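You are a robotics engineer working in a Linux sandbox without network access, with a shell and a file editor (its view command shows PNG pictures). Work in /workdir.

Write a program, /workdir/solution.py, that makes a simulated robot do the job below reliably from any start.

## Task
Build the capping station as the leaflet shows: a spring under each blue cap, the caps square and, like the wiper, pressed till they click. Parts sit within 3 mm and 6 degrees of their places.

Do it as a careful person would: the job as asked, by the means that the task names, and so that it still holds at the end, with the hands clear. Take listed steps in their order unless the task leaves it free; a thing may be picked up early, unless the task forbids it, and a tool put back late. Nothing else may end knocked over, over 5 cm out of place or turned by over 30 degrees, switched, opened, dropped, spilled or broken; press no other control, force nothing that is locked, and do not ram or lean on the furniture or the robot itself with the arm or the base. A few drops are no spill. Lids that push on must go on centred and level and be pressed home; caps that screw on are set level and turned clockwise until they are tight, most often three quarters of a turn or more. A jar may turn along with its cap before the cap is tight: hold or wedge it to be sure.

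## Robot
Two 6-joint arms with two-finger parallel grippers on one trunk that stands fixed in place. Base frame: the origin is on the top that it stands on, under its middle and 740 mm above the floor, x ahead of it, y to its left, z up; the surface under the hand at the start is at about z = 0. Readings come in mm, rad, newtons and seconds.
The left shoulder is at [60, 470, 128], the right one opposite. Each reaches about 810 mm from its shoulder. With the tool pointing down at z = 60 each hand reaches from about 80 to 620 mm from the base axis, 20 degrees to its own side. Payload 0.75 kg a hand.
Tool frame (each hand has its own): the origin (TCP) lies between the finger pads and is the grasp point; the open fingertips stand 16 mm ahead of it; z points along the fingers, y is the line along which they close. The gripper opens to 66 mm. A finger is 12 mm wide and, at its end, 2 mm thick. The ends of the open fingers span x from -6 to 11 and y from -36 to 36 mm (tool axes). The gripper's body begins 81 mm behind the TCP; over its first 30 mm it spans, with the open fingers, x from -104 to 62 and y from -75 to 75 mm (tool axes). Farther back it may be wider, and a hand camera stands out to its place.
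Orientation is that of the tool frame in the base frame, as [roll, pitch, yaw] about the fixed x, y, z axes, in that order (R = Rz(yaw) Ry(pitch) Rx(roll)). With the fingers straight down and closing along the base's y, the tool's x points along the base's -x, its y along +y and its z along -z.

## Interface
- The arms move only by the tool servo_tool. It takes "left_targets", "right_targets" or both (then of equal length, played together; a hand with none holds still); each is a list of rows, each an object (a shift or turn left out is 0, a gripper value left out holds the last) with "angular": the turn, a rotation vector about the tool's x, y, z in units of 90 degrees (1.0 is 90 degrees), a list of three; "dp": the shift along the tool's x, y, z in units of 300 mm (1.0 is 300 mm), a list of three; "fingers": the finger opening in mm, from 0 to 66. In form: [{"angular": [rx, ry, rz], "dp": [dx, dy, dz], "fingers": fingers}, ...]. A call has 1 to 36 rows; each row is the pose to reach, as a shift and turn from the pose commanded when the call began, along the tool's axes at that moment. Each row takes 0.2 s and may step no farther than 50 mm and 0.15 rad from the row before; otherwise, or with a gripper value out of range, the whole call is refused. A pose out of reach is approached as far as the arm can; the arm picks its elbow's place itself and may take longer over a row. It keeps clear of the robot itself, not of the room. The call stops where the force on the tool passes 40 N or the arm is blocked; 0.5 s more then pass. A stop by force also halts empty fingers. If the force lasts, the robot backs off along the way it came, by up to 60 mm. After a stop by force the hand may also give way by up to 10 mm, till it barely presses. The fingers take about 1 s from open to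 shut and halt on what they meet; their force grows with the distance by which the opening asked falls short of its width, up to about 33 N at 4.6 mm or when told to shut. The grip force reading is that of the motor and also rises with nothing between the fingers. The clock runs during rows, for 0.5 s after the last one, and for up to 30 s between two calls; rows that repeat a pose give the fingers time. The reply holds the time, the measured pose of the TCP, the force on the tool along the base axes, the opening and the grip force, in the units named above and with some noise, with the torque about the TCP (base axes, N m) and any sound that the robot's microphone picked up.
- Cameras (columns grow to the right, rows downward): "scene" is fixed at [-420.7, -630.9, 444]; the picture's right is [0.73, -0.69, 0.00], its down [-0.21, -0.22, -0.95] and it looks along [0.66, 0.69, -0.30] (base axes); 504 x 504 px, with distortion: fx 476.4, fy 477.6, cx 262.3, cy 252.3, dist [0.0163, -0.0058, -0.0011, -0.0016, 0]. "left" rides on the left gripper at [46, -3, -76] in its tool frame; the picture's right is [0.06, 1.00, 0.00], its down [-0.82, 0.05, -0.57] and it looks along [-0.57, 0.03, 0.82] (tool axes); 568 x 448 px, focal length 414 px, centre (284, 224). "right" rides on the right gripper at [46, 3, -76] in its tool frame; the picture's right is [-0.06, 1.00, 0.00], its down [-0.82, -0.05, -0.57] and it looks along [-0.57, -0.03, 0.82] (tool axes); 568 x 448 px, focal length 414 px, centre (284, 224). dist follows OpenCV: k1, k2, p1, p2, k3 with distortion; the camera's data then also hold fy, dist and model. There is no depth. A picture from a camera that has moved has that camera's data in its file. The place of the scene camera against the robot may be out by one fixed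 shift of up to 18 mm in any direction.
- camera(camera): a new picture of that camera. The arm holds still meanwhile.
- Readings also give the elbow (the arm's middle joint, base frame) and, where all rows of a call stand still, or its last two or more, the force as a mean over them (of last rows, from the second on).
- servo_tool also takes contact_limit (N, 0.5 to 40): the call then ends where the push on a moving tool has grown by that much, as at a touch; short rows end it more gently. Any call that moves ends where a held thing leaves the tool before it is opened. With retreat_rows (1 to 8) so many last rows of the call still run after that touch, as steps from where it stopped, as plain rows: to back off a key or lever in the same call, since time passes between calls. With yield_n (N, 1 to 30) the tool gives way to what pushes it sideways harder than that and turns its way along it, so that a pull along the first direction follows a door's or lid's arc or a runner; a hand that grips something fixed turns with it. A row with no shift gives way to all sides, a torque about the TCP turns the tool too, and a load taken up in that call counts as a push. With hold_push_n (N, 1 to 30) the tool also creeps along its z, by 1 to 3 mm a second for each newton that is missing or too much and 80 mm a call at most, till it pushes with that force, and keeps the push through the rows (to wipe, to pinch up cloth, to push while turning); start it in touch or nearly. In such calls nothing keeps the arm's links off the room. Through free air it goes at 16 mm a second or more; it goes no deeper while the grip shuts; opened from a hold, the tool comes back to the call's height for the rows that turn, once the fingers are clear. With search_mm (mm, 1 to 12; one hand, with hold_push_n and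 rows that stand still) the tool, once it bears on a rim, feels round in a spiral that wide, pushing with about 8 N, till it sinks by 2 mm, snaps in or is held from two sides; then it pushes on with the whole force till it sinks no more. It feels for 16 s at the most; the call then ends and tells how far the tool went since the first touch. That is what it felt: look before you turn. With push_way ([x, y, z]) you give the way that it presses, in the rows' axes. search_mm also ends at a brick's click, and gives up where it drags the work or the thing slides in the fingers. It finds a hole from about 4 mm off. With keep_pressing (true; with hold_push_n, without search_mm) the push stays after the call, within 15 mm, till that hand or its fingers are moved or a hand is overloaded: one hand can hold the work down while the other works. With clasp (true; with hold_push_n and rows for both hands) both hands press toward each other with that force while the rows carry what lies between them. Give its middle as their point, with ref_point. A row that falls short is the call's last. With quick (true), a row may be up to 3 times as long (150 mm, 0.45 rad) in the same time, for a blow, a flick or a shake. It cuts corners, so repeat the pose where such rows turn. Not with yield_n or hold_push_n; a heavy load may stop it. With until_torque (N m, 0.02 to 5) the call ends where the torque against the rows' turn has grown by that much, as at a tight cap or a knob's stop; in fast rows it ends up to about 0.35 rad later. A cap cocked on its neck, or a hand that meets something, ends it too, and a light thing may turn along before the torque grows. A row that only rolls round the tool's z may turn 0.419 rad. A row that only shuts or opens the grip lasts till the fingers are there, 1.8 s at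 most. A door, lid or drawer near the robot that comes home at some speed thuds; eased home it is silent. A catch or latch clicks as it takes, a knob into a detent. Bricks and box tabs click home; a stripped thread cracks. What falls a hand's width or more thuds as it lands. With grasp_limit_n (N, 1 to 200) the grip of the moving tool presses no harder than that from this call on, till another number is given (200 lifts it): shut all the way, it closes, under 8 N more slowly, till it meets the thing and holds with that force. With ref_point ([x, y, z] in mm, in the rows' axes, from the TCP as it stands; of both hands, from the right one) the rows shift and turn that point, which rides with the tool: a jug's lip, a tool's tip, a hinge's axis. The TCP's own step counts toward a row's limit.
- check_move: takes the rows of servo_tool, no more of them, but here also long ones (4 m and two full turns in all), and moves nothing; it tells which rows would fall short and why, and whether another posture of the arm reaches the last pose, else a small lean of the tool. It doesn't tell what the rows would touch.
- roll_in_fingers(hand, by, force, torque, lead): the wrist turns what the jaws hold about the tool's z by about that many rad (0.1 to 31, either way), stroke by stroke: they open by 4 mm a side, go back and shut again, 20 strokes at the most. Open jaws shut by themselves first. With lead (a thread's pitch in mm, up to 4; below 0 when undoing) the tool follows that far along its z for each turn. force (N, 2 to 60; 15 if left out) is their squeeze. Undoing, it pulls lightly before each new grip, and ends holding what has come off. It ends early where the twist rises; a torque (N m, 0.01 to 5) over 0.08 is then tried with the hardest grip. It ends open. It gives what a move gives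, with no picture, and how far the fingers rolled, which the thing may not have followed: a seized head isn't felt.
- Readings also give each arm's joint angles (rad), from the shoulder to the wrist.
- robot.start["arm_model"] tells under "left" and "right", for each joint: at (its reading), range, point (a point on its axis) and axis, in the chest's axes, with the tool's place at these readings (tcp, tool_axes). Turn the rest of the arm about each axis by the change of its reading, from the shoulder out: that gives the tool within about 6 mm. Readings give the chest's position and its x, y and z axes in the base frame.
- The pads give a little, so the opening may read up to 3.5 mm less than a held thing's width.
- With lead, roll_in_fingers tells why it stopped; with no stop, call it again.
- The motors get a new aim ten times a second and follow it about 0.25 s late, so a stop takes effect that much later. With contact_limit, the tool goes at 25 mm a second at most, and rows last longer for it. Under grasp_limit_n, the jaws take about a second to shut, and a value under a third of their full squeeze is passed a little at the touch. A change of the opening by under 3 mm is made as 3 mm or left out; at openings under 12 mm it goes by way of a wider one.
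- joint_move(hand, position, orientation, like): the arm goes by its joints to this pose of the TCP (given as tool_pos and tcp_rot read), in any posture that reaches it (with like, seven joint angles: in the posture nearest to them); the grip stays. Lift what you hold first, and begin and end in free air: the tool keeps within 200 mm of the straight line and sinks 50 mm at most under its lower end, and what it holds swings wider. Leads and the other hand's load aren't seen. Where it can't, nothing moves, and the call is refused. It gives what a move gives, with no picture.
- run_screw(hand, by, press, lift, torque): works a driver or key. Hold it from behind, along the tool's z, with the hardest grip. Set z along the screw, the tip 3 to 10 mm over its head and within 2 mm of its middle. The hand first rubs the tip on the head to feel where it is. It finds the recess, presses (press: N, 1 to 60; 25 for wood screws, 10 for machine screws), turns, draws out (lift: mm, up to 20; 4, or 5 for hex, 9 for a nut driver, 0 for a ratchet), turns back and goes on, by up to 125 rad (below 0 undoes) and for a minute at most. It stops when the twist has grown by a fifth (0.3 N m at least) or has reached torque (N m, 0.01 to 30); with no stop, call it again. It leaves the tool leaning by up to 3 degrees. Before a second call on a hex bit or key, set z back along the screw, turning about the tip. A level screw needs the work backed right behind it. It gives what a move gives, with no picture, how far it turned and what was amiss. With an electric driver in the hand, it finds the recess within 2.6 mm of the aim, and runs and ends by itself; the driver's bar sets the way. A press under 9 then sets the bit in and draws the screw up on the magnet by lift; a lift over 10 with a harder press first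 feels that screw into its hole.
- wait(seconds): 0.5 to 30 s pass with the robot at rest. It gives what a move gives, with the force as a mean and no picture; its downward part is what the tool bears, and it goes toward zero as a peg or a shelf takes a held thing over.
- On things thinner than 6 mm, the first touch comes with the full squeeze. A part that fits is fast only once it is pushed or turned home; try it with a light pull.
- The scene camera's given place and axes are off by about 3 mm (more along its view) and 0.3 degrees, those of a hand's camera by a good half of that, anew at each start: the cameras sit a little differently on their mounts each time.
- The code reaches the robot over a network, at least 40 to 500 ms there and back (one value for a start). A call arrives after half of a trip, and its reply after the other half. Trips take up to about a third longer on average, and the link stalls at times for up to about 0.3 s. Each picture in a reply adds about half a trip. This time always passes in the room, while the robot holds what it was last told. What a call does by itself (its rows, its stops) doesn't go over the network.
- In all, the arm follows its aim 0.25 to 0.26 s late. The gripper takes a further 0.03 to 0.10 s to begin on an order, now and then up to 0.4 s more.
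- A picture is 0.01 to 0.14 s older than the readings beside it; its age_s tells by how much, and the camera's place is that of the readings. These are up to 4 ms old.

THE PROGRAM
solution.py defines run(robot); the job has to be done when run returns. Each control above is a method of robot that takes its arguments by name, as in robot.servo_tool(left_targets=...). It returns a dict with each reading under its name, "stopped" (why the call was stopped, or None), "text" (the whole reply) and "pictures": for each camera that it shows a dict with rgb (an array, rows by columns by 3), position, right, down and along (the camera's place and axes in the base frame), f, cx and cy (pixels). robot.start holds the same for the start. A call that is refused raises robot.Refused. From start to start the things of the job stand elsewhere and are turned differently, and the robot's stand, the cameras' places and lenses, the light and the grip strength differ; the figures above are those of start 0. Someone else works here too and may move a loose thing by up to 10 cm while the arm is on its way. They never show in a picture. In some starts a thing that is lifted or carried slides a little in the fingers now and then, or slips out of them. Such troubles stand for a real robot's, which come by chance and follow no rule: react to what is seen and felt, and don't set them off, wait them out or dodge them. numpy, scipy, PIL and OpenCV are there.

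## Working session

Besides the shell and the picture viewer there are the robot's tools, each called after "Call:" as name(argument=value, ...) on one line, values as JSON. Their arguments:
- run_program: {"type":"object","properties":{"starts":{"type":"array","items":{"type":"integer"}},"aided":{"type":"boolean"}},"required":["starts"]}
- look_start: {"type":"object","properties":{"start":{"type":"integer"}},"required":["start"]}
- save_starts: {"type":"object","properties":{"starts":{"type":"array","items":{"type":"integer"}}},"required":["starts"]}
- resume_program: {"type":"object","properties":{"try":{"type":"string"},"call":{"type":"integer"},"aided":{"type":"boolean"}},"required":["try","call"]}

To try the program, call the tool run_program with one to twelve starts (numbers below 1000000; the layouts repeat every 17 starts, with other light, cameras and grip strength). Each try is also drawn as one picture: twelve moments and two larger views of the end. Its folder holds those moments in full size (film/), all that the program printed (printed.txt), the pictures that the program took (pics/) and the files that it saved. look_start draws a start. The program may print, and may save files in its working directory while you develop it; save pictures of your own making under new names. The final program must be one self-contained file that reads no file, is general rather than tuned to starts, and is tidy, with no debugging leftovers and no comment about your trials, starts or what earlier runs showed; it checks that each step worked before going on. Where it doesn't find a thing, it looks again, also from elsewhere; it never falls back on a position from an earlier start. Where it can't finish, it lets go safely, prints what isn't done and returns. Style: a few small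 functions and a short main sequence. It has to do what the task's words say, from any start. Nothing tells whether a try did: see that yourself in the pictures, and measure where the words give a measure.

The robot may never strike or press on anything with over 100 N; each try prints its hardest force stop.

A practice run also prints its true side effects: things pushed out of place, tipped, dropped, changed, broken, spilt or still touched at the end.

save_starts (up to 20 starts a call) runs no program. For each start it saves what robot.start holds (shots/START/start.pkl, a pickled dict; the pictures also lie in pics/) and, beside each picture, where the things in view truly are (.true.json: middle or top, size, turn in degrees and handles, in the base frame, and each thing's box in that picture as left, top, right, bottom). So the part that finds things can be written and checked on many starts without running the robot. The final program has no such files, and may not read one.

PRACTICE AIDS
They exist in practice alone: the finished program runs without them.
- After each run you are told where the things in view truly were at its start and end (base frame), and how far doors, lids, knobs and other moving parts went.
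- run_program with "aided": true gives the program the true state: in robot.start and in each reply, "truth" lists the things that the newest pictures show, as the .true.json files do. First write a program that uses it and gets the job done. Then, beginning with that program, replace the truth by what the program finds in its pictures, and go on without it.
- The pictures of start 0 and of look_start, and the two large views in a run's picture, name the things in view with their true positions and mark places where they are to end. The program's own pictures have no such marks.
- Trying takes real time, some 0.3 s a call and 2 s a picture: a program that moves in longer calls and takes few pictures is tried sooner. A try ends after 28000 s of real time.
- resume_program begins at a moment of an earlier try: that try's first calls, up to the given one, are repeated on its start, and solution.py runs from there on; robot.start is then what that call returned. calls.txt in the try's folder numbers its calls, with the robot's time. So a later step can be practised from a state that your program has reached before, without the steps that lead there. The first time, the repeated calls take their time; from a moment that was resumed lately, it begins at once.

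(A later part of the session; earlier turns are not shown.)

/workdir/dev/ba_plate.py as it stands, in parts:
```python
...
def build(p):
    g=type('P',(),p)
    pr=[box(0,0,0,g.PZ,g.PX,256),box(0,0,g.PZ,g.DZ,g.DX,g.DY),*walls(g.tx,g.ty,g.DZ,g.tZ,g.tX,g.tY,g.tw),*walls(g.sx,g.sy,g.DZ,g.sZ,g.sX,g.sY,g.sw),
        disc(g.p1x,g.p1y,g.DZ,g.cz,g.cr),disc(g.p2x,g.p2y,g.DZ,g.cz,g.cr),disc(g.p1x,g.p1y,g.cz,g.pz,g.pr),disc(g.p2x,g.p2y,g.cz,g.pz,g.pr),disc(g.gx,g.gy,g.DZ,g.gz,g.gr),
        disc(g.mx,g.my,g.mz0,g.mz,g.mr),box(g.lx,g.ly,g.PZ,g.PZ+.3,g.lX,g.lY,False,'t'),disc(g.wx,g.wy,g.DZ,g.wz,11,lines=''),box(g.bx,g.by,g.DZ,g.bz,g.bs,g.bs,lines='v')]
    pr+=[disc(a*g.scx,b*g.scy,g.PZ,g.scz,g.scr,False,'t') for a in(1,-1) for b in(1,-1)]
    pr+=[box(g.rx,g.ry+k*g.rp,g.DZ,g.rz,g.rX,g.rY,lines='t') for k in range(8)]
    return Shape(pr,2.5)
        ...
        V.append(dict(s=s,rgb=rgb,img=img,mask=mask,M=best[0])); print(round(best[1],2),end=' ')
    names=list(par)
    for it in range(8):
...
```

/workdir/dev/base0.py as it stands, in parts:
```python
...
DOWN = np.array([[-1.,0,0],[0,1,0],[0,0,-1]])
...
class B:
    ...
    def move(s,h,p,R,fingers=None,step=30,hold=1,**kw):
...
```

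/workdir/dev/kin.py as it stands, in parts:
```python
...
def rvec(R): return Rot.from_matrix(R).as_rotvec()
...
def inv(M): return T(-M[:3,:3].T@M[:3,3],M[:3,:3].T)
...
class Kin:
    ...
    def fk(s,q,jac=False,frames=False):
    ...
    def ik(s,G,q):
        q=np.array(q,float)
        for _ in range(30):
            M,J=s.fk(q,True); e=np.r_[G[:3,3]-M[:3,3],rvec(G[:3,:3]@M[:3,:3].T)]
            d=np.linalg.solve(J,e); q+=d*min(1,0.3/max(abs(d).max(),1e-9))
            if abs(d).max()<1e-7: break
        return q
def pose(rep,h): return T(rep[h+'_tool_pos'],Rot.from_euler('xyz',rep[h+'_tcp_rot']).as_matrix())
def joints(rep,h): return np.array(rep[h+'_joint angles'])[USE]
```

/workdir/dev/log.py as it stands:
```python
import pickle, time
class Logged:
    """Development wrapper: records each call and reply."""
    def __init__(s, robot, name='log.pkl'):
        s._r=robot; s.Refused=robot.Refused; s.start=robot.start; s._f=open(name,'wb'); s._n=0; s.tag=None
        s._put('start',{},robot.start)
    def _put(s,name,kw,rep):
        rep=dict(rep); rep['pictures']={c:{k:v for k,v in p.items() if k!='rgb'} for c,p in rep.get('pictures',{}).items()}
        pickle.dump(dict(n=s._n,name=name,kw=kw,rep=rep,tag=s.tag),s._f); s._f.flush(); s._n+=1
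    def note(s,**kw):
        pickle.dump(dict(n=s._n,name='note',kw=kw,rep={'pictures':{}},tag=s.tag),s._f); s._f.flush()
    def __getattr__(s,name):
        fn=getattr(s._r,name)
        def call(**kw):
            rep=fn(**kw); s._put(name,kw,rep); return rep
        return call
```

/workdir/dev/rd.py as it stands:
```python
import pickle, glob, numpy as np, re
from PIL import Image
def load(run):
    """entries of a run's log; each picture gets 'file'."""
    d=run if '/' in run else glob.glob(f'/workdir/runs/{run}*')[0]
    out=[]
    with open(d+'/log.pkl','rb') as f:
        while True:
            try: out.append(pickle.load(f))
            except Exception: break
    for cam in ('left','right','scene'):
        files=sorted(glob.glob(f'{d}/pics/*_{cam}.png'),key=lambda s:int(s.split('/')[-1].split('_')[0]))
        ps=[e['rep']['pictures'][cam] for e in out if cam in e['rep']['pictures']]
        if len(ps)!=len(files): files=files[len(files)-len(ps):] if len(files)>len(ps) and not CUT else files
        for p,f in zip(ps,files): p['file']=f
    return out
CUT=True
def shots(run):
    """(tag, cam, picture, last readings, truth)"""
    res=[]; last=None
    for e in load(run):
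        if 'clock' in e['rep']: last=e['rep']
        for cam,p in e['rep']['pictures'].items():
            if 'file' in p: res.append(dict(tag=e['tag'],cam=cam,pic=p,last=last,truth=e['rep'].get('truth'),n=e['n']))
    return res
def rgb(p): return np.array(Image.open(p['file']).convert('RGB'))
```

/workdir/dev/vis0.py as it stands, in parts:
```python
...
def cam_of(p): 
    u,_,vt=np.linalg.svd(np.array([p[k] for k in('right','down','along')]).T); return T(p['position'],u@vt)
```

View /workdir/tmp/a.png

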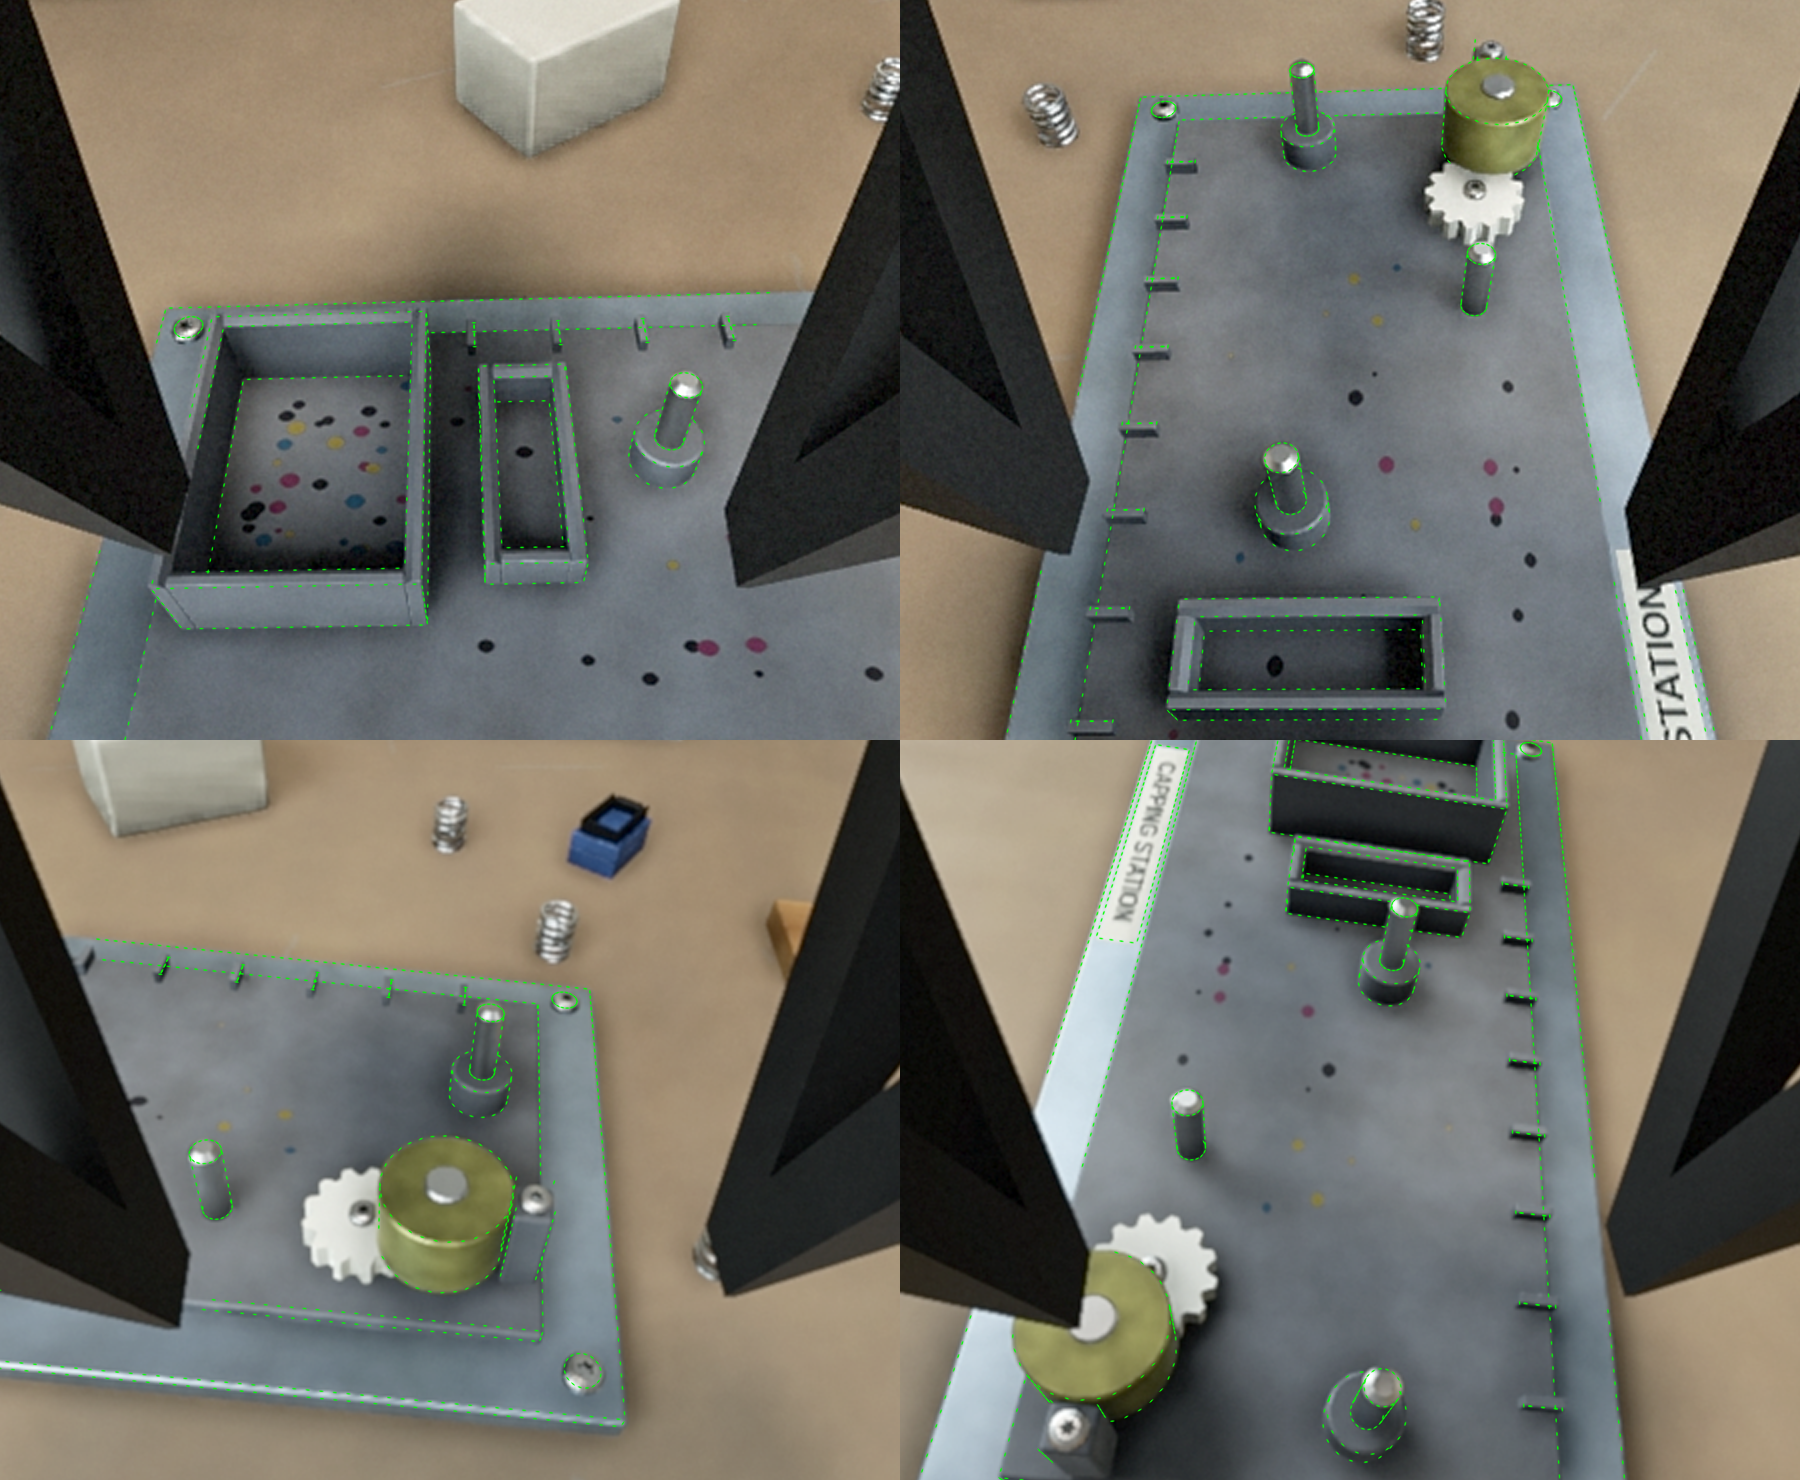

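```bash
cd /workdir; python3 - <<'E'
import re
s=open('dev/ba_plate.py').read()
s=re.sub(r"par=dict\(PX=128.*?bz=32\)","""par=dict(PX=127.2,PY=255.2,PZ=6,DX=99,DY=223.4,DZ=10,tx=8,ty=82,tZ=28.6,tX=62.7,tY=46.6,tw=3,sx=8,sy=38,sZ=19,sX=47,sY=19,sw=3.1,
 p1x=12,p1y=9,p2x=12,p2y=-97,cr=7,cz=18.2,pr=3,pz=36.2,gx=-28,gy=-44,gr=3,gz=28.1,mx=-35,my=-90.7,mr=12.2,mz0=17,mz=33.7,lx=-57,ly=55,lX=10.2,lY=80,
 scx=55.4,scy=119.6,scr=3.5,scz=7.4,rx=46.5,rX=7,rY=1.5,rz=14,ry=-92,rp=20,wx=-30,wy=-74.5,wz=16,bx=-35,by=-107,bs=7,bz=32,P0=0.)
FIX='DZ tx ty sy p1x p1y p2x p2y gx gy wx wy wz bz'.split()""",s,flags=re.S)
s=s.replace("box(0,0,0,g.PZ,g.PX,256)","box(0,0,0,g.PZ,g.PX,g.PY,lines='t')").replace("names=list(par)","names=[n for n in par if n not in FIX]")
open('dev/ba_plate.py','w').write(s)
E
python3 dev/ba_plate.py | tail -3; cat > dev/cal0.py <<'E'
import sys; sys.path.insert(0,'/workdir/dev')
import rd,pickle; from kin import *; from vis0 import *
from scipy.optimize import least_squares
np.set_printoptions(precision=2,suppress=True,linewidth=200)
par,V=pickle.load(open('tmp/plate.pkl','rb')); st=rd.load('004')[0]['rep']
W=T([277.5,25.7,0])
for h in('left','right'):
    for s,M in V:
        if s['cam']!=h: continue
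        Tt=pose(s['last'],h); X=inv(Tt)@cam_of(s['pic']); true=W@inv(M)@inv(X); E=inv(Tt)@true
        print(h,Tt[:3,3].round(),joints(s['last'],h),'world',true[:3,3]-Tt[:3,3],np.degrees(rvec(true[:3,:3]@Tt[:3,:3].T)),'tool',E[:3,3],np.degrees(rvec(E[:3,:3])))
    print(X)
E
python3 dev/cal0.py
```

```text
 6 0.8216015108092783 0.043674176678622105
 7 0.8224863105860941 0.03826562476066703{'PX': 127.55, 'PY': 255.36, 'PZ': 5.3, 'DX': 98.52, 'DY': 223.43, 'DZ': 10.0, 'tx': 8.0, 'ty': 82.0, 'tZ': 28.54, 'tX': 62.98, 'tY': 46.95, 'tw': 3.12, 'sx': 8.02, 'sy': 38.0, 'sZ': 18.83, 'sX': 46.94, 'sY': 18.97, 'sw': 3.24, 'p1x': 12.0, 'p1y': 9.0, 'p2x': 12.0, 'p2y': -97.0, 'cr': 7.05, 'cz': 18.35, 'pr': 2.98, 'pz': 36.21, 'gx': -28.0, 'gy': -44.0, 'gr': 2.98, 'gz': 28.06, 'mx': -34.98, 'my': -90.6, 'mr': 12.26, 'mz0': 17.61, 'mz': 33.43, 'lx': -56.82, 'ly': 55.03, 'lX': 10.17, 'lY': 80.35, 'scx': 55.24, 'scy': 120.01, 'scr': 3.38, 'scz': 7.41, 'rx': 45.84, 'rX': 7.52, 'rY': 0.0, 'rz': 13.12, 'ry': -91.93, 'rp': 19.99, 'wx': -30.0, 'wy': -74.5, 'wz': 16.0, 'bx': -34.92, 'by': -106.75, 'bs': 7.21, 'bz': 32.0, 'P0': 0.0}
[0.79 0.9  0.88 0.87 0.89 0.81 0.87 0.78 0.81 0.87 0.85 0.81 0.84 0.79 0.8  0.85 0.82 0.72 0.82 0.86 0.75 0.87 0.82 0.78 0.8  0.8  0.82 0.79 0.81]
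left [270.  17. 164.] [1.08 0.59 0.92 0.15 1.72 1.09] world [ 4.3   4.35 -4.1 ] [ 2.87 -1.61 -2.51] tool [-4.96  4.31  3.34] [-3.26 -1.63  1.96]
left [202.   2. 160.] [1.28 0.47 1.12 0.   1.55 1.27] world [ 5.91  3.75 -3.29] [ 2.68 -2.22 -2.49] tool [-5.91  3.75  3.29] [-2.7  -2.21  2.48]
left [197.  68.  92.] [1.24 0.29 1.64 0.   1.2  1.25] world [ 6.16  4.26 -3.46] [ 2.8  -2.17 -3.49] tool [-6.19  4.23  3.45] [-2.78 -2.17  3.5 ]
left [239.  73.  90.] [1.14 0.32 1.6  0.01 1.2  1.14] world [ 5.65  4.49 -2.85] [ 2.91 -1.74 -3.5 ] tool [-5.65  4.52  2.79] [-2.91 -1.69  3.52]
left [271.  60.  85.] [0.95 0.59 1.24 0.34 1.57 0.9 ] world [ 2.86  5.54 -5.32] [ 2.64 -1.22 -3.6 ] tool [-4.82  5.52  3.68] [-3.9  -1.24  2.17]
left [251.   1.  86.] [1.04 0.74 0.96 0.37 1.66 1.03] world [ 3.28  5.86 -5.77] [ 2.18 -1.42 -3.28] tool [-5.39  5.87  3.85] [-3.37 -1.41  2.05]
left [220.  -3.  72.] [1.24 0.57 1.26 0.01 1.33 1.24] world [ 5.47  4.25 -3.94] [ 2.74 -2.18 -3.2 ] tool [-5.51  4.22  3.92] [-2.78 -2.21  3.14]
left [268.  89.  91.] [1.07 0.32 1.6  0.   1.21 0.29] world [ 5.55  4.07 -3.07] [ 2.91 -1.75 -3.44] tool [-1.08  6.8   3.07] [-3.28  0.8   3.46]
left [270. 130.  91.] [ 1.02  0.22  1.76  0.    1.16 -0.56] world [ 5.76  3.96 -2.91] [ 3.   -1.6  -3.53] tool [4.02 5.73 2.88] [-1.55  3.01  3.54]
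left [270.  55.  90.] [ 1.1   0.43  1.44 -0.    1.27 -0.47] world [ 5.84  3.78 -3.15] [ 2.89 -1.92 -3.31] tool [3.76 5.84 3.16] [-1.93  2.88  3.31]
left [270.  -1.  85.] [ 1.15  0.61  1.14 -0.    1.39 -0.42] world [ 5.27  3.87 -3.26] [ 2.84 -2.11 -2.93] tool [3.86 5.27 3.27] [-2.12  2.84  2.93]
left [280. 135. 165.] [ 0.99  0.15  1.59  0.    1.4  -0.58] world [ 5.73  4.15 -2.25] [ 3.2  -1.77 -2.9 ] tool [4.13 5.75 2.23] [-1.77  3.2   2.89]
left [270.  66. 125.] [1.09 0.36 1.42 0.   1.36 1.08] world [ 5.05  3.9  -2.74] [ 3.31 -1.85 -3.05] tool [-5.02  3.95  2.73] [-3.34 -1.82  3.04]
left [272.  20.  85.] [ 1.13  0.54  1.26 -0.    1.33  2.71] world [ 4.    3.65 -3.35] [ 2.94 -1.97 -3.12] tool [-3.64 -3.99  3.36] [ 1.97 -2.93  3.13]
left [269.  56.  79.] [ 1.1   0.44  1.46 -0.    1.26  2.68] world [ 4.26  3.56 -3.3 ] [ 3.17 -1.78 -3.37] tool [-3.5  -4.28  3.32] [ 1.82 -3.18  3.34]
left [268.  62. 116.] [1.1  0.38 1.42 0.01 1.35 1.09] world [ 5.26  4.06 -3.08] [ 3.14 -1.7  -3.14] tool [-5.29  4.05  3.05] [-3.17 -1.72  3.1 ]
[[  0.06  -0.82  -0.57  46.49]
 [  1.     0.05   0.03  -2.59]
 [  0.    -0.58   0.82 -76.2 ]
 [  0.     0.     0.     1.  ]]
right [201. -20. 159.] [ 1.27  0.41  1.24 -0.01  1.51  1.27] world [ 5.98  3.65 -2.51] [-3.77 -7.01  5.23] tool [-5.96  3.68  2.5 ] [ 3.73 -7.06 -5.19]
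right [199. -67.  84.] [ 1.24  0.32  1.63 -0.01  1.2   1.24] world [ 4.93  1.81 -0.41] [-3.36 -6.46  7.52] tool [-4.93  1.81  0.41] [ 3.35 -6.55 -7.45]
right [239. -73.  91.] [1.14 0.33 1.6  0.01 1.21 1.14] world [ 6.2   1.66 -1.92] [-4.24 -6.33  7.27] tool [-6.2   1.66  1.93] [ 4.24 -6.26 -7.33]
right [271. -59.  85.] [0.95 0.59 1.25 0.35 1.57 0.9 ] world [ 3.46 -2.78 -9.42] [-4.53 -5.68  6.66] tool [-7.12 -2.82  7.06] [ 6.93 -5.65 -4.13]
right [273. -89.  84.] [1.06 0.35 1.59 0.01 1.22 0.28] world [ 6.42  0.32 -1.83] [-4.68 -5.89  7.33] tool [-4.84 -4.26  1.77] [ 7.55 -0.93 -7.24]
right [ 268. -138.   91.] [ 1.01  0.2   1.78  0.    1.16 -0.57] world [ 7.05 -0.95  0.01] [-5.11 -5.92  7.63] tool [ 1.   -7.05 -0.03] [ 5.88  5.16 -7.63]
right [271. -64.  90.] [ 1.09  0.39  1.49 -0.    1.24 -0.48] world [ 5.77  0.11 -1.09] [-4.74 -6.4   6.91] tool [-0.08 -5.76  1.14] [ 6.31  4.7  -7.02]
right [272.  -1.  84.] [ 1.15  0.61  1.15 -0.    1.39 -0.43] world [ 4.67  0.47 -2.08] [-4.41 -6.76  5.96] tool [-0.45 -4.67  2.08] [ 6.76  4.45 -5.94]
right [ 277. -134.  166.] [ 1.    0.16  1.58  0.    1.42 -0.57] world [ 7.25 -0.66 -0.23] [-5.26 -6.25  5.85] tool [ 0.62 -7.25  0.19] [ 6.33  5.27 -5.76]
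right [271. -67. 125.] [1.09 0.35 1.43 0.   1.35 1.08] world [ 5.84  2.1  -1.65] [-4.82 -6.27  6.25] tool [-5.83  2.07  1.68] [ 4.81 -6.2  -6.31]
right [271. -19.  86.] [ 1.13  0.55  1.26 -0.    1.34  2.71] world [ 6.1   3.25 -2.11] [-4.4  -6.55  6.37] tool [3.26 6.09 2.13] [-6.57 -4.38 -6.37]
right [268. -56.  76.] [ 1.11  0.44  1.46 -0.    1.25  2.68] world [ 6.83  2.72 -1.63] [-4.47 -6.3   7.19] tool [2.73 6.83 1.59] [-6.37 -4.48 -7.12]
right [268. -63. 117.] [1.1  0.39 1.41 0.01 1.36 1.09] world [ 5.75  1.96 -1.73] [-4.67 -6.31  6.35] tool [-5.78  1.97  1.64] [ 4.75 -6.38 -6.22]
[[ -0.06  -0.82  -0.57  46.21]
 [  1.    -0.05  -0.03   3.79]
 [ -0.    -0.58   0.82 -76.3 ]
 [  0.     0.     0.     1.  ]]
```

```bash
cd /workdir; cat > dev/cal1.py <<'E'
import sys; sys.path.insert(0,'/workdir/dev')
import rd,pickle; from kin import *; from vis0 import *
from scipy.optimize import least_squares
np.set_printoptions(precision=2,suppress=True,linewidth=200)
par,V=pickle.load(open('tmp/plate.pkl','rb')); L=rd.load('004'); st=L[0]['rep']
K={h:Kin(st,h) for h in('left','right')}
D=[]
for s,M in V:
    h=s['cam']; Tt=pose(s['last'],h); q=K[h].ik(Tt,joints(s['last'],h))
    prev=[e['rep'] for e in L if e['n']<s['n']-1 and 'clock' in e['rep']][-1]
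    D.append((h,q,inv(Tt)@cam_of(s['pic']),M,np.sign(q-joints(prev,h))))
def grav(k,q):
    M,P,A=k.fk(q,frames=True); g=np.zeros(6)
    for j,(c,m) in enumerate([((P[1]+P[2])/2,1.0),((P[2]+P[4])/2,1.0),(M[:3,3]-130*M[:3,2],1.0)]):
        for i in range([2,4,6][j]): g[i]+=np.cross(c-P[i],[0,0,-9.81*m/1000])@A[i]
    return g
for useg,useb in ((0,0),(1,0),(1,1)):
    def res(x,show=False):
        W=T([277.5+x[0],25.7+x[1],0],rot([0,0,x[2]/100])); r=[x[:3]*.3]
        for i,h in enumerate(K):
            y=x[3+24*i:27+24*i]; r+= [y[:6]/100*.3,y[6:9]/1.5*.3,y[9:12]/3*.3,y[12:18]/5*.3,y[18:24]/5*.3]
            for hh,q,X,M,sg in D:
                if hh!=h: continue
                Tt=K[h].fk(q+(y[:6]+useg*y[12:18]*grav(K[h],q)+useb*y[18:24]*sg)/1000); true=W@inv(M)@inv(X@T(y[6:9],rot(y[9:12]/1000)))
                e=np.r_[true[:3,3]-Tt[:3,3],np.degrees(rvec(true[:3,:3]@Tt[:3,:3].T))*2]; r.append(e)
                if show and useb==0 and useg==0: print(h,e/[1,1,1,2,2,2],sg)
        return np.concatenate(r)
    o=least_squares(res,np.zeros(51)); res(o.x,True); print('cost',o.cost,o.x[:3]); print(o.x[3:].reshape(8,6))
E
python3 dev/cal1.py
```

```text
left [ 0.02 -0.23  0.56  0.02  0.16 -0.02] [-1. -1.  1.  1. -1. -1.]
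left [ 0.43 -0.3   0.01 -0.01  0.1  -0.  ] [ 1. -1.  1. -1. -1.  1.]
left [ 0.1   0.25 -0.79  0.08 -0.1  -0.01] [-1. -1.  1. -1. -1. -1.]
left [ 0.11  0.4   0.04  0.    0.09 -0.04] [-1.  1. -1.  1.  1. -1.]
left [-0.33 -0.48  0.09  0.11 -0.    0.05] [-1.  1. -1.  1.  1. -1.]
left [ 0.47 -0.08  0.71 -0.26  0.2   0.06] [ 1.  1. -1.  1.  1.  1.]
left [ 0.65 -0.09 -0.34  0.01 -0.05 -0.01] [ 1. -1.  1. -1. -1.  1.]
left [-0.06  0.05 -0.29 -0.09 -0.03  0.01] [-1. -1.  1. -1. -1. -1.]
left [-0.23  0.02 -0.49  0.04 -0.05  0.06] [-1. -1.  1.  1. -1. -1.]
left [ 0.49 -0.03 -0.03  0.01 -0.04 -0.02] [ 1.  1. -1. -1.  1.  1.]
left [ 0.61 -0.09  0.45  0.02 -0.02  0.03] [ 1.  1. -1. -1.  1.  1.]
left [-0.84  0.05 -0.11  0.1  -0.15  0.02] [-1. -1.  1.  1.  1. -1.]
left [-0.38 -0.22  0.19  0.26 -0.1  -0.  ] [ 1.  1. -1.  1. -1.  1.]
left [-0.33 -0.21  0.18  0.11 -0.22 -0.02] [ 1.  1. -1. -1. -1.  1.]
left [-0.47 -0.29 -0.18  0.33 -0.2  -0.01] [-1. -1.  1.  1. -1. -1.]
left [-0.09 -0.09 -0.1   0.12  0.05 -0.03] [-1. -1. -1.  1.  1. -1.]
right [ 0.4   0.4  -1.01 -0.26  0.13  0.11] [ 1.  1. -1. -1.  1.  1.]
right [-1.1  -1.09  0.53  0.18  0.09  0.06] [-1. -1.  1.  1. -1. -1.]
right [ 0.47 -0.52 -0.53 -0.03 -0.05 -0.  ] [-1.  1. -1.  1.  1. -1.]
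right [-0.    1.12  1.23  0.13 -0.23 -0.06] [-1.  1. -1.  1.  1. -1.]
right [ 0.9  -0.27 -0.49  0.05  0.06 -0.03] [ 1. -1.  1. -1. -1. -1.]
right [-0.6   0.1   0.18 -0.2  -0.23 -0.09] [-1. -1.  1. -1. -1. -1.]
right [ 0.44  0.04  0.33 -0.17 -0.08 -0.11] [ 1.  1. -1. -1.  1.  1.]
right [ 1.35  0.23  0.52 -0.11  0.01 -0.06] [ 1.  1. -1.  1.  1.  1.]
right [-1.87  0.75 -0.45 -0.01 -0.16  0.01] [-1. -1.  1.  1.  1. -1.]
right [-0.06  0.05 -0.18 -0.12  0.03  0.02] [ 1.  1. -1.  1. -1.  1.]
right [ 0.3   0.47  0.05 -0.2  -0.14 -0.01] [ 1.  1. -1. -1. -1.  1.]
right [-0.    0.08 -0.03 -0.2  -0.22  0.04] [-1. -1.  1.  1. -1. -1.]
right [-0.09 -0.03 -0.08 -0.04 -0.04  0.03] [-1. -1. -1.  1.  1. -1.]
cost 14.400665435036805 [-3.53 -0.02  0.36]
[[  15.28   13.95  -11.34  -52.01   28.14  -23.88]
 [   0.11   -0.13    0.18    0.07    1.94    1.42]
 [  -0.      0.      0.      0.     -0.     -0.  ]
 [  -0.     -0.     -0.      0.      0.     -0.  ]
 [  51.26   24.43  -14.55 -138.49   10.39  -31.77]
 [   1.14    1.39   -3.86    1.42   -1.6    -1.33]
 [   0.      0.      0.      0.      0.      0.  ]
 [   0.      0.      0.      0.      0.      0.  ]]
cost 12.481481617553428 [-2.26 -0.52  0.33]
[[  13.45   26.31   -5.17  -52.6    28.35  -25.83]
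 [   0.17    0.36   -0.52   -0.3     1.98    1.42]
 [   0.     -0.9    -2.46   -8.71    1.71   -0.  ]
 [   0.     -0.      0.     -0.      0.      0.  ]
 [  48.43   32.39  -27.42 -139.07    8.82  -33.92]
 [   1.03    1.77   -4.43    1.2    -1.55   -1.29]
 [   0.     -0.81    3.18   -7.      4.1     0.  ]
 [   0.      0.      0.      0.      0.      0.  ]]
cost 10.255982344980751 [-2.81 -0.61  0.23]
[[  14.7    24.58   -3.93  -52.74   28.08  -25.62]
 [   0.23    0.43   -0.56   -0.4     1.94    1.35]
 [  -0.     -0.75   -2.55   -6.49    2.32   -0.  ]
 [  -0.26   -0.12    0.34    0.78    0.53   -0.38]
 [  49.78   31.44  -34.2  -139.25    8.71  -31.6 ]
 [   1.02    1.8    -4.42    1.31   -1.41   -1.21]
 [   0.     -0.81    5.18   -3.6     2.94   -0.  ]
 [  -0.96    0.57    0.85    0.04   -0.12   -0.95]]
```

```bash
cd /workdir
cat > dev/exp2.py <<'E'
class A:
    def __init__(s,b,h):
        s.b=b; s.h=h; s.k=Kin(b.r.start,h)
    def sync(s):
        s.cmd=pose(s.b.last,s.h); s.qc=s.q()
    def q(s): return s.k.ik(pose(s.b.last,s.h),joints(s.b.last,s.h))
    def send(s,qs,**kw):
        rows=[]
        for q in qs:
            E=inv(s.cmd)@s.k.fk(q); rows.append({'dp':list(E[:3,3]/300),'angular':list(rvec(E[:3,:3])/(np.pi/2))})
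        s.b.last=s.b.r.servo_tool(**{s.h+'_targets':rows},**kw); s.qc=np.array(qs[-1]); s.cmd=s.k.fk(qs[-1]); return s.b.last
def run(robot):
    np.set_printoptions(precision=1,suppress=True,linewidth=200)
    robot=Logged(robot); b=B(robot); h='right'
    b.move('left',[300,350,200],DOWN)
    b.move(h,[270,-60,150],DOWN,0); b.move(h,[270,-60,110],DOWN,0)
    a=A(b,h); a.sync(); q0=a.q(); qc0=a.qc.copy()
    step=np.array([1,2,-2,1,1,1])*1e-3
    robot.tag='steps'
    for d,n in((1,18),(-1,24),(1,20)):
        for i in range(n):
            r=a.send([a.qc+d*step]); print(round(r['clock'],1),(a.qc-qc0)*1000,(a.q()-q0)*1000,r[h+'_wrist_force'],r[h+'_moment'])
    for i in range(3):
        b.last=r=robot.wait(seconds=2); print('wait',(a.q()-q0)*1000,r[h+'_wrist_force'],r[h+'_moment'])
    robot.tag='press'
    b.move(h,[180,-90,110],DOWN,0); b.move(h,[180,-90,50],DOWN,0); b.move(h,[180,-90,35],DOWN,0)
    for i in range(22):
        b.last=r=robot.servo_tool(right_targets=[{'dp':[0,0,3/300]}]*3); print(i,r[h+'_tool_pos'],r[h+'_tcp_rot'],r[h+'_wrist_force'],r[h+'_moment'],r['stopped'])
    b.last=r=robot.servo_tool(right_targets=[{'dp':[0,0,-40/300]},{'dp':[0,0,-80/300]}]); print(r[h+'_tool_pos'],r[h+'_wrist_force'])
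    b.move(h,[180,-90,35],DOWN,0)
    b.last=r=robot.servo_tool(right_targets=[{'dp':[0,0,k*5/300]} for k in range(1,12)],contact_limit=4); print(r['text'])
    b.last=r=robot.servo_tool(right_targets=[{'dp':[0,0,0]}]*20,hold_push_n=15); print(r['text'])
    b.last=r=robot.servo_tool(right_targets=[{'dp':[0,0,0]}]*3); print(r[h+'_tool_pos'],r[h+'_wrist_force'])
    b.move(h,[180,-90,100],DOWN,0)
    for f in (0,10,20,30,40,50,66):
        b.move(h,[180,-90,100],DOWN,f,hold=4); print(b.last[h+'_opening'],b.last[h+'_finger_force']); robot.tag='f%d'%f; robot.camera(camera=h)
E
cat dev/log.py dev/base0.py dev/kin.py dev/exp2.py > solution.py
```

```text
(no output)
```

Call:
run_program(starts=[0])

```text
start 0: the program ran to its end; ended at 127 s after 113 calls; force stops 2, the hardest at 44 N; side effects: none; picture: runs/005_start0/film.png
truly, at the start (base frame, mm): lift gear middle [144.0, -7.0, 11.0], turned -115.0 degrees; waste ink pad middle [435.0, 43.0, 17.0], turned -146.0 degrees; spittoon funnel middle [127.0, 322.0, 15.0], turned 64.0 degrees; cap sled middle [84.0, 102.0, 17.0], turned -99.0 degrees; cap spring middle [264.0, 204.0, 8.0], turned 101.0 degrees; cap spring middle [255.0, -128.0, 8.0], turned -20.0 degrees; cap spring middle [423.0, -57.0, 8.0], turned 28.0 degrees; cap spring middle [365.0, -93.0, 8.0], turned 170.0 degrees; nozzle wiper middle [342.0, 280.0, 16.0], turned 140.0 degrees; nozzle cap middle [288.0, -259.0, 9.0], turned 89.0 degrees; nozzle cap middle [427.0, -114.0, 9.0], turned 60.0 degrees; nozzle cap middle [507.0, -270.0, 9.0], turned 34.0 degrees; nozzle cap middle [222.0, -195.0, 9.0], turned -78.0 degrees; peg strip middle [375.0, -255.0, 8.0], turned -90.0 degrees; station leaflet middle [619.0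, 59.0, 133.0], turned -87.0 degrees
truly, at the end (base frame, mm): lift gear middle [144.0, -7.0, 11.0], turned -115.0 degrees; waste ink pad middle [435.0, 43.0, 17.0], turned -146.0 degrees; spittoon funnel middle [127.0, 322.0, 15.0], turned 64.0 degrees; cap sled middle [84.0, 102.0, 17.0], turned -99.0 degrees; cap spring middle [264.0, 204.0, 8.0], turned 101.0 degrees; cap spring middle [255.0, -128.0, 8.0], turned -20.0 degrees; cap spring middle [423.0, -57.0, 8.0], turned 28.0 degrees; cap spring middle [365.0, -93.0, 8.0], turned 170.0 degrees; nozzle wiper middle [342.0, 280.0, 16.0], turned 140.0 degrees; nozzle cap middle [288.0, -259.0, 9.0], turned 89.0 degrees; nozzle cap middle [427.0, -114.0, 9.0], turned 60.0 degrees; nozzle cap middle [222.0, -195.0, 9.0], turned -78.0 degrees; peg strip middle [375.0, -255.0, 8.0], turned -90.0 degrees; station leaflet middle [619.0, 59.0, 133.0], turned -87.0 degrees
-0.08, -0.04]
left_opening: 65.9
left_finger_force: 0.1
left_joint angles: [0.452, -0.302, 0.0, 1.986, 0.016, 1.456, 0.449]
left_elbow: [30.9, 483.8, 432.1]
right_tool_pos: [181.7, -82.1, 21.5]
right_tcp_rot: [3.111, 0.009, -3.14]
right_wrist_force: [-0.2, -0.7, 0.2]
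right_moment: [0.03, -0.05, 0.02]
right_opening: 0.0
right_finger_force: 0.2
right_joint angles: [1.265, 0.332, 0.0, 1.848, 0.002, 0.932, 1.262]
right_elbow: [105.9, -323.0, 392.0]
right joints allow a turn about the tool's z of: [1.745, -4.189]
chest position: [0.1, 0.1, 127.9]
chest axes: [[1.0, 0.0, 0.0], [0.0, 1.0, 0.0], [0.0, 0.0, 1.0]]
stops so far: 2, the hardest at 44 N
stopped in row 8 (right hand): the force on the tool changed by as much as was asked; the commanded pose now lies on the row's line, as far along as the tool got
clock: 110.9
left_tool_pos: [298.1, 350.9, 198.7]
left_tcp_rot: [-3.126, -0.004, 3.14]
left_wrist_force: [-0.2, 0.6, 0.0]
left_mean force: [0.18, -0.23, -0.01]
left_moment: [0.01, 0.0, 0.05]
left_opening: 65.9
left_finger_force: 0.0
left_joint angles: [0.452, -0.302, 0.0, 1.986, 0.016, 1.456, 0.449]
left_elbow: [30.9, 483.8, 432.1]
right_tool_pos: [181.4, -81.5, 21.4]
right_tcp_rot: [3.105, 0.009, -3.14]
right_wrist_force: [-2.7, -5.9, 15.3]
right_mean force: [-2.23, -6.59, 15.55]
right_moment: [-0.26, 0.21, 0.05]
right_opening: 0.0
right_finger_force: 0.1
right_joint angles: [1.267, 0.332, 0.0, 1.848, 0.003, 0.925, 1.26]
right_elbow: [105.9, -323.0, 392.0]
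right joints allow a turn about the tool's z of: [1.745, -4.189]
chest position: [0.1, 0.1, 127.9]
chest axes: [[1.0, 0.0, 0.0001], [0.0, 1.0, -0.0001], [-0.0001, 0.0001, 1.0]]
stops so far: 2, the hardest at 44 N
[181.4, -81.5, 21.4] [-2.3, -5.8, 15.6]
move right [180 -90 100] err [ -0.6  -3.2 -17. ] [-1.5  0.5  0. ] None 113.6 [-0.6, 0.2, -1.5]
move right [180 -90 100] err [0.5 0.1 0.6] [0.2 0.  0. ] None 115.3 [1.1, 1.0, -1.4]
0.0 0.1
move right [180 -90 100] err [0.5 0.2 1.1] [0.2 0.  0. ] None 117.2 [0.9, 0.5, -1.6]
9.9 0.0
move right [180 -90 100] err [1.2 0.4 1.5] [ 0.2 -0.3 -0.2] None 119.1 [1.3, 0.8, 0.0]
19.8 0.1
move right [180 -90 100] err [0.3 0.7 1.8] [ 0.3 -0.1 -0.2] None 121.0 [1.1, 1.8, 0.2]
30.1 0.0
move right [180 -90 100] err [0.  0.  1.9] [ 0.1 -0.  -0.2] None 122.9 [-0.4, -0.4, -1.0]
40.0 0.1
move right [180 -90 100] err [-0.1  1.   2. ] [ 0.4 -0.1 -0.1] None 124.8 [1.5, 1.0, 0.8]
49.9 0.0
move right [180 -90 100] err [-0.4  0.1  1.6] [0.1 0.  0.3] None 126.7 [-1.1, -2.5, 0.2]
65.9 0.0
```

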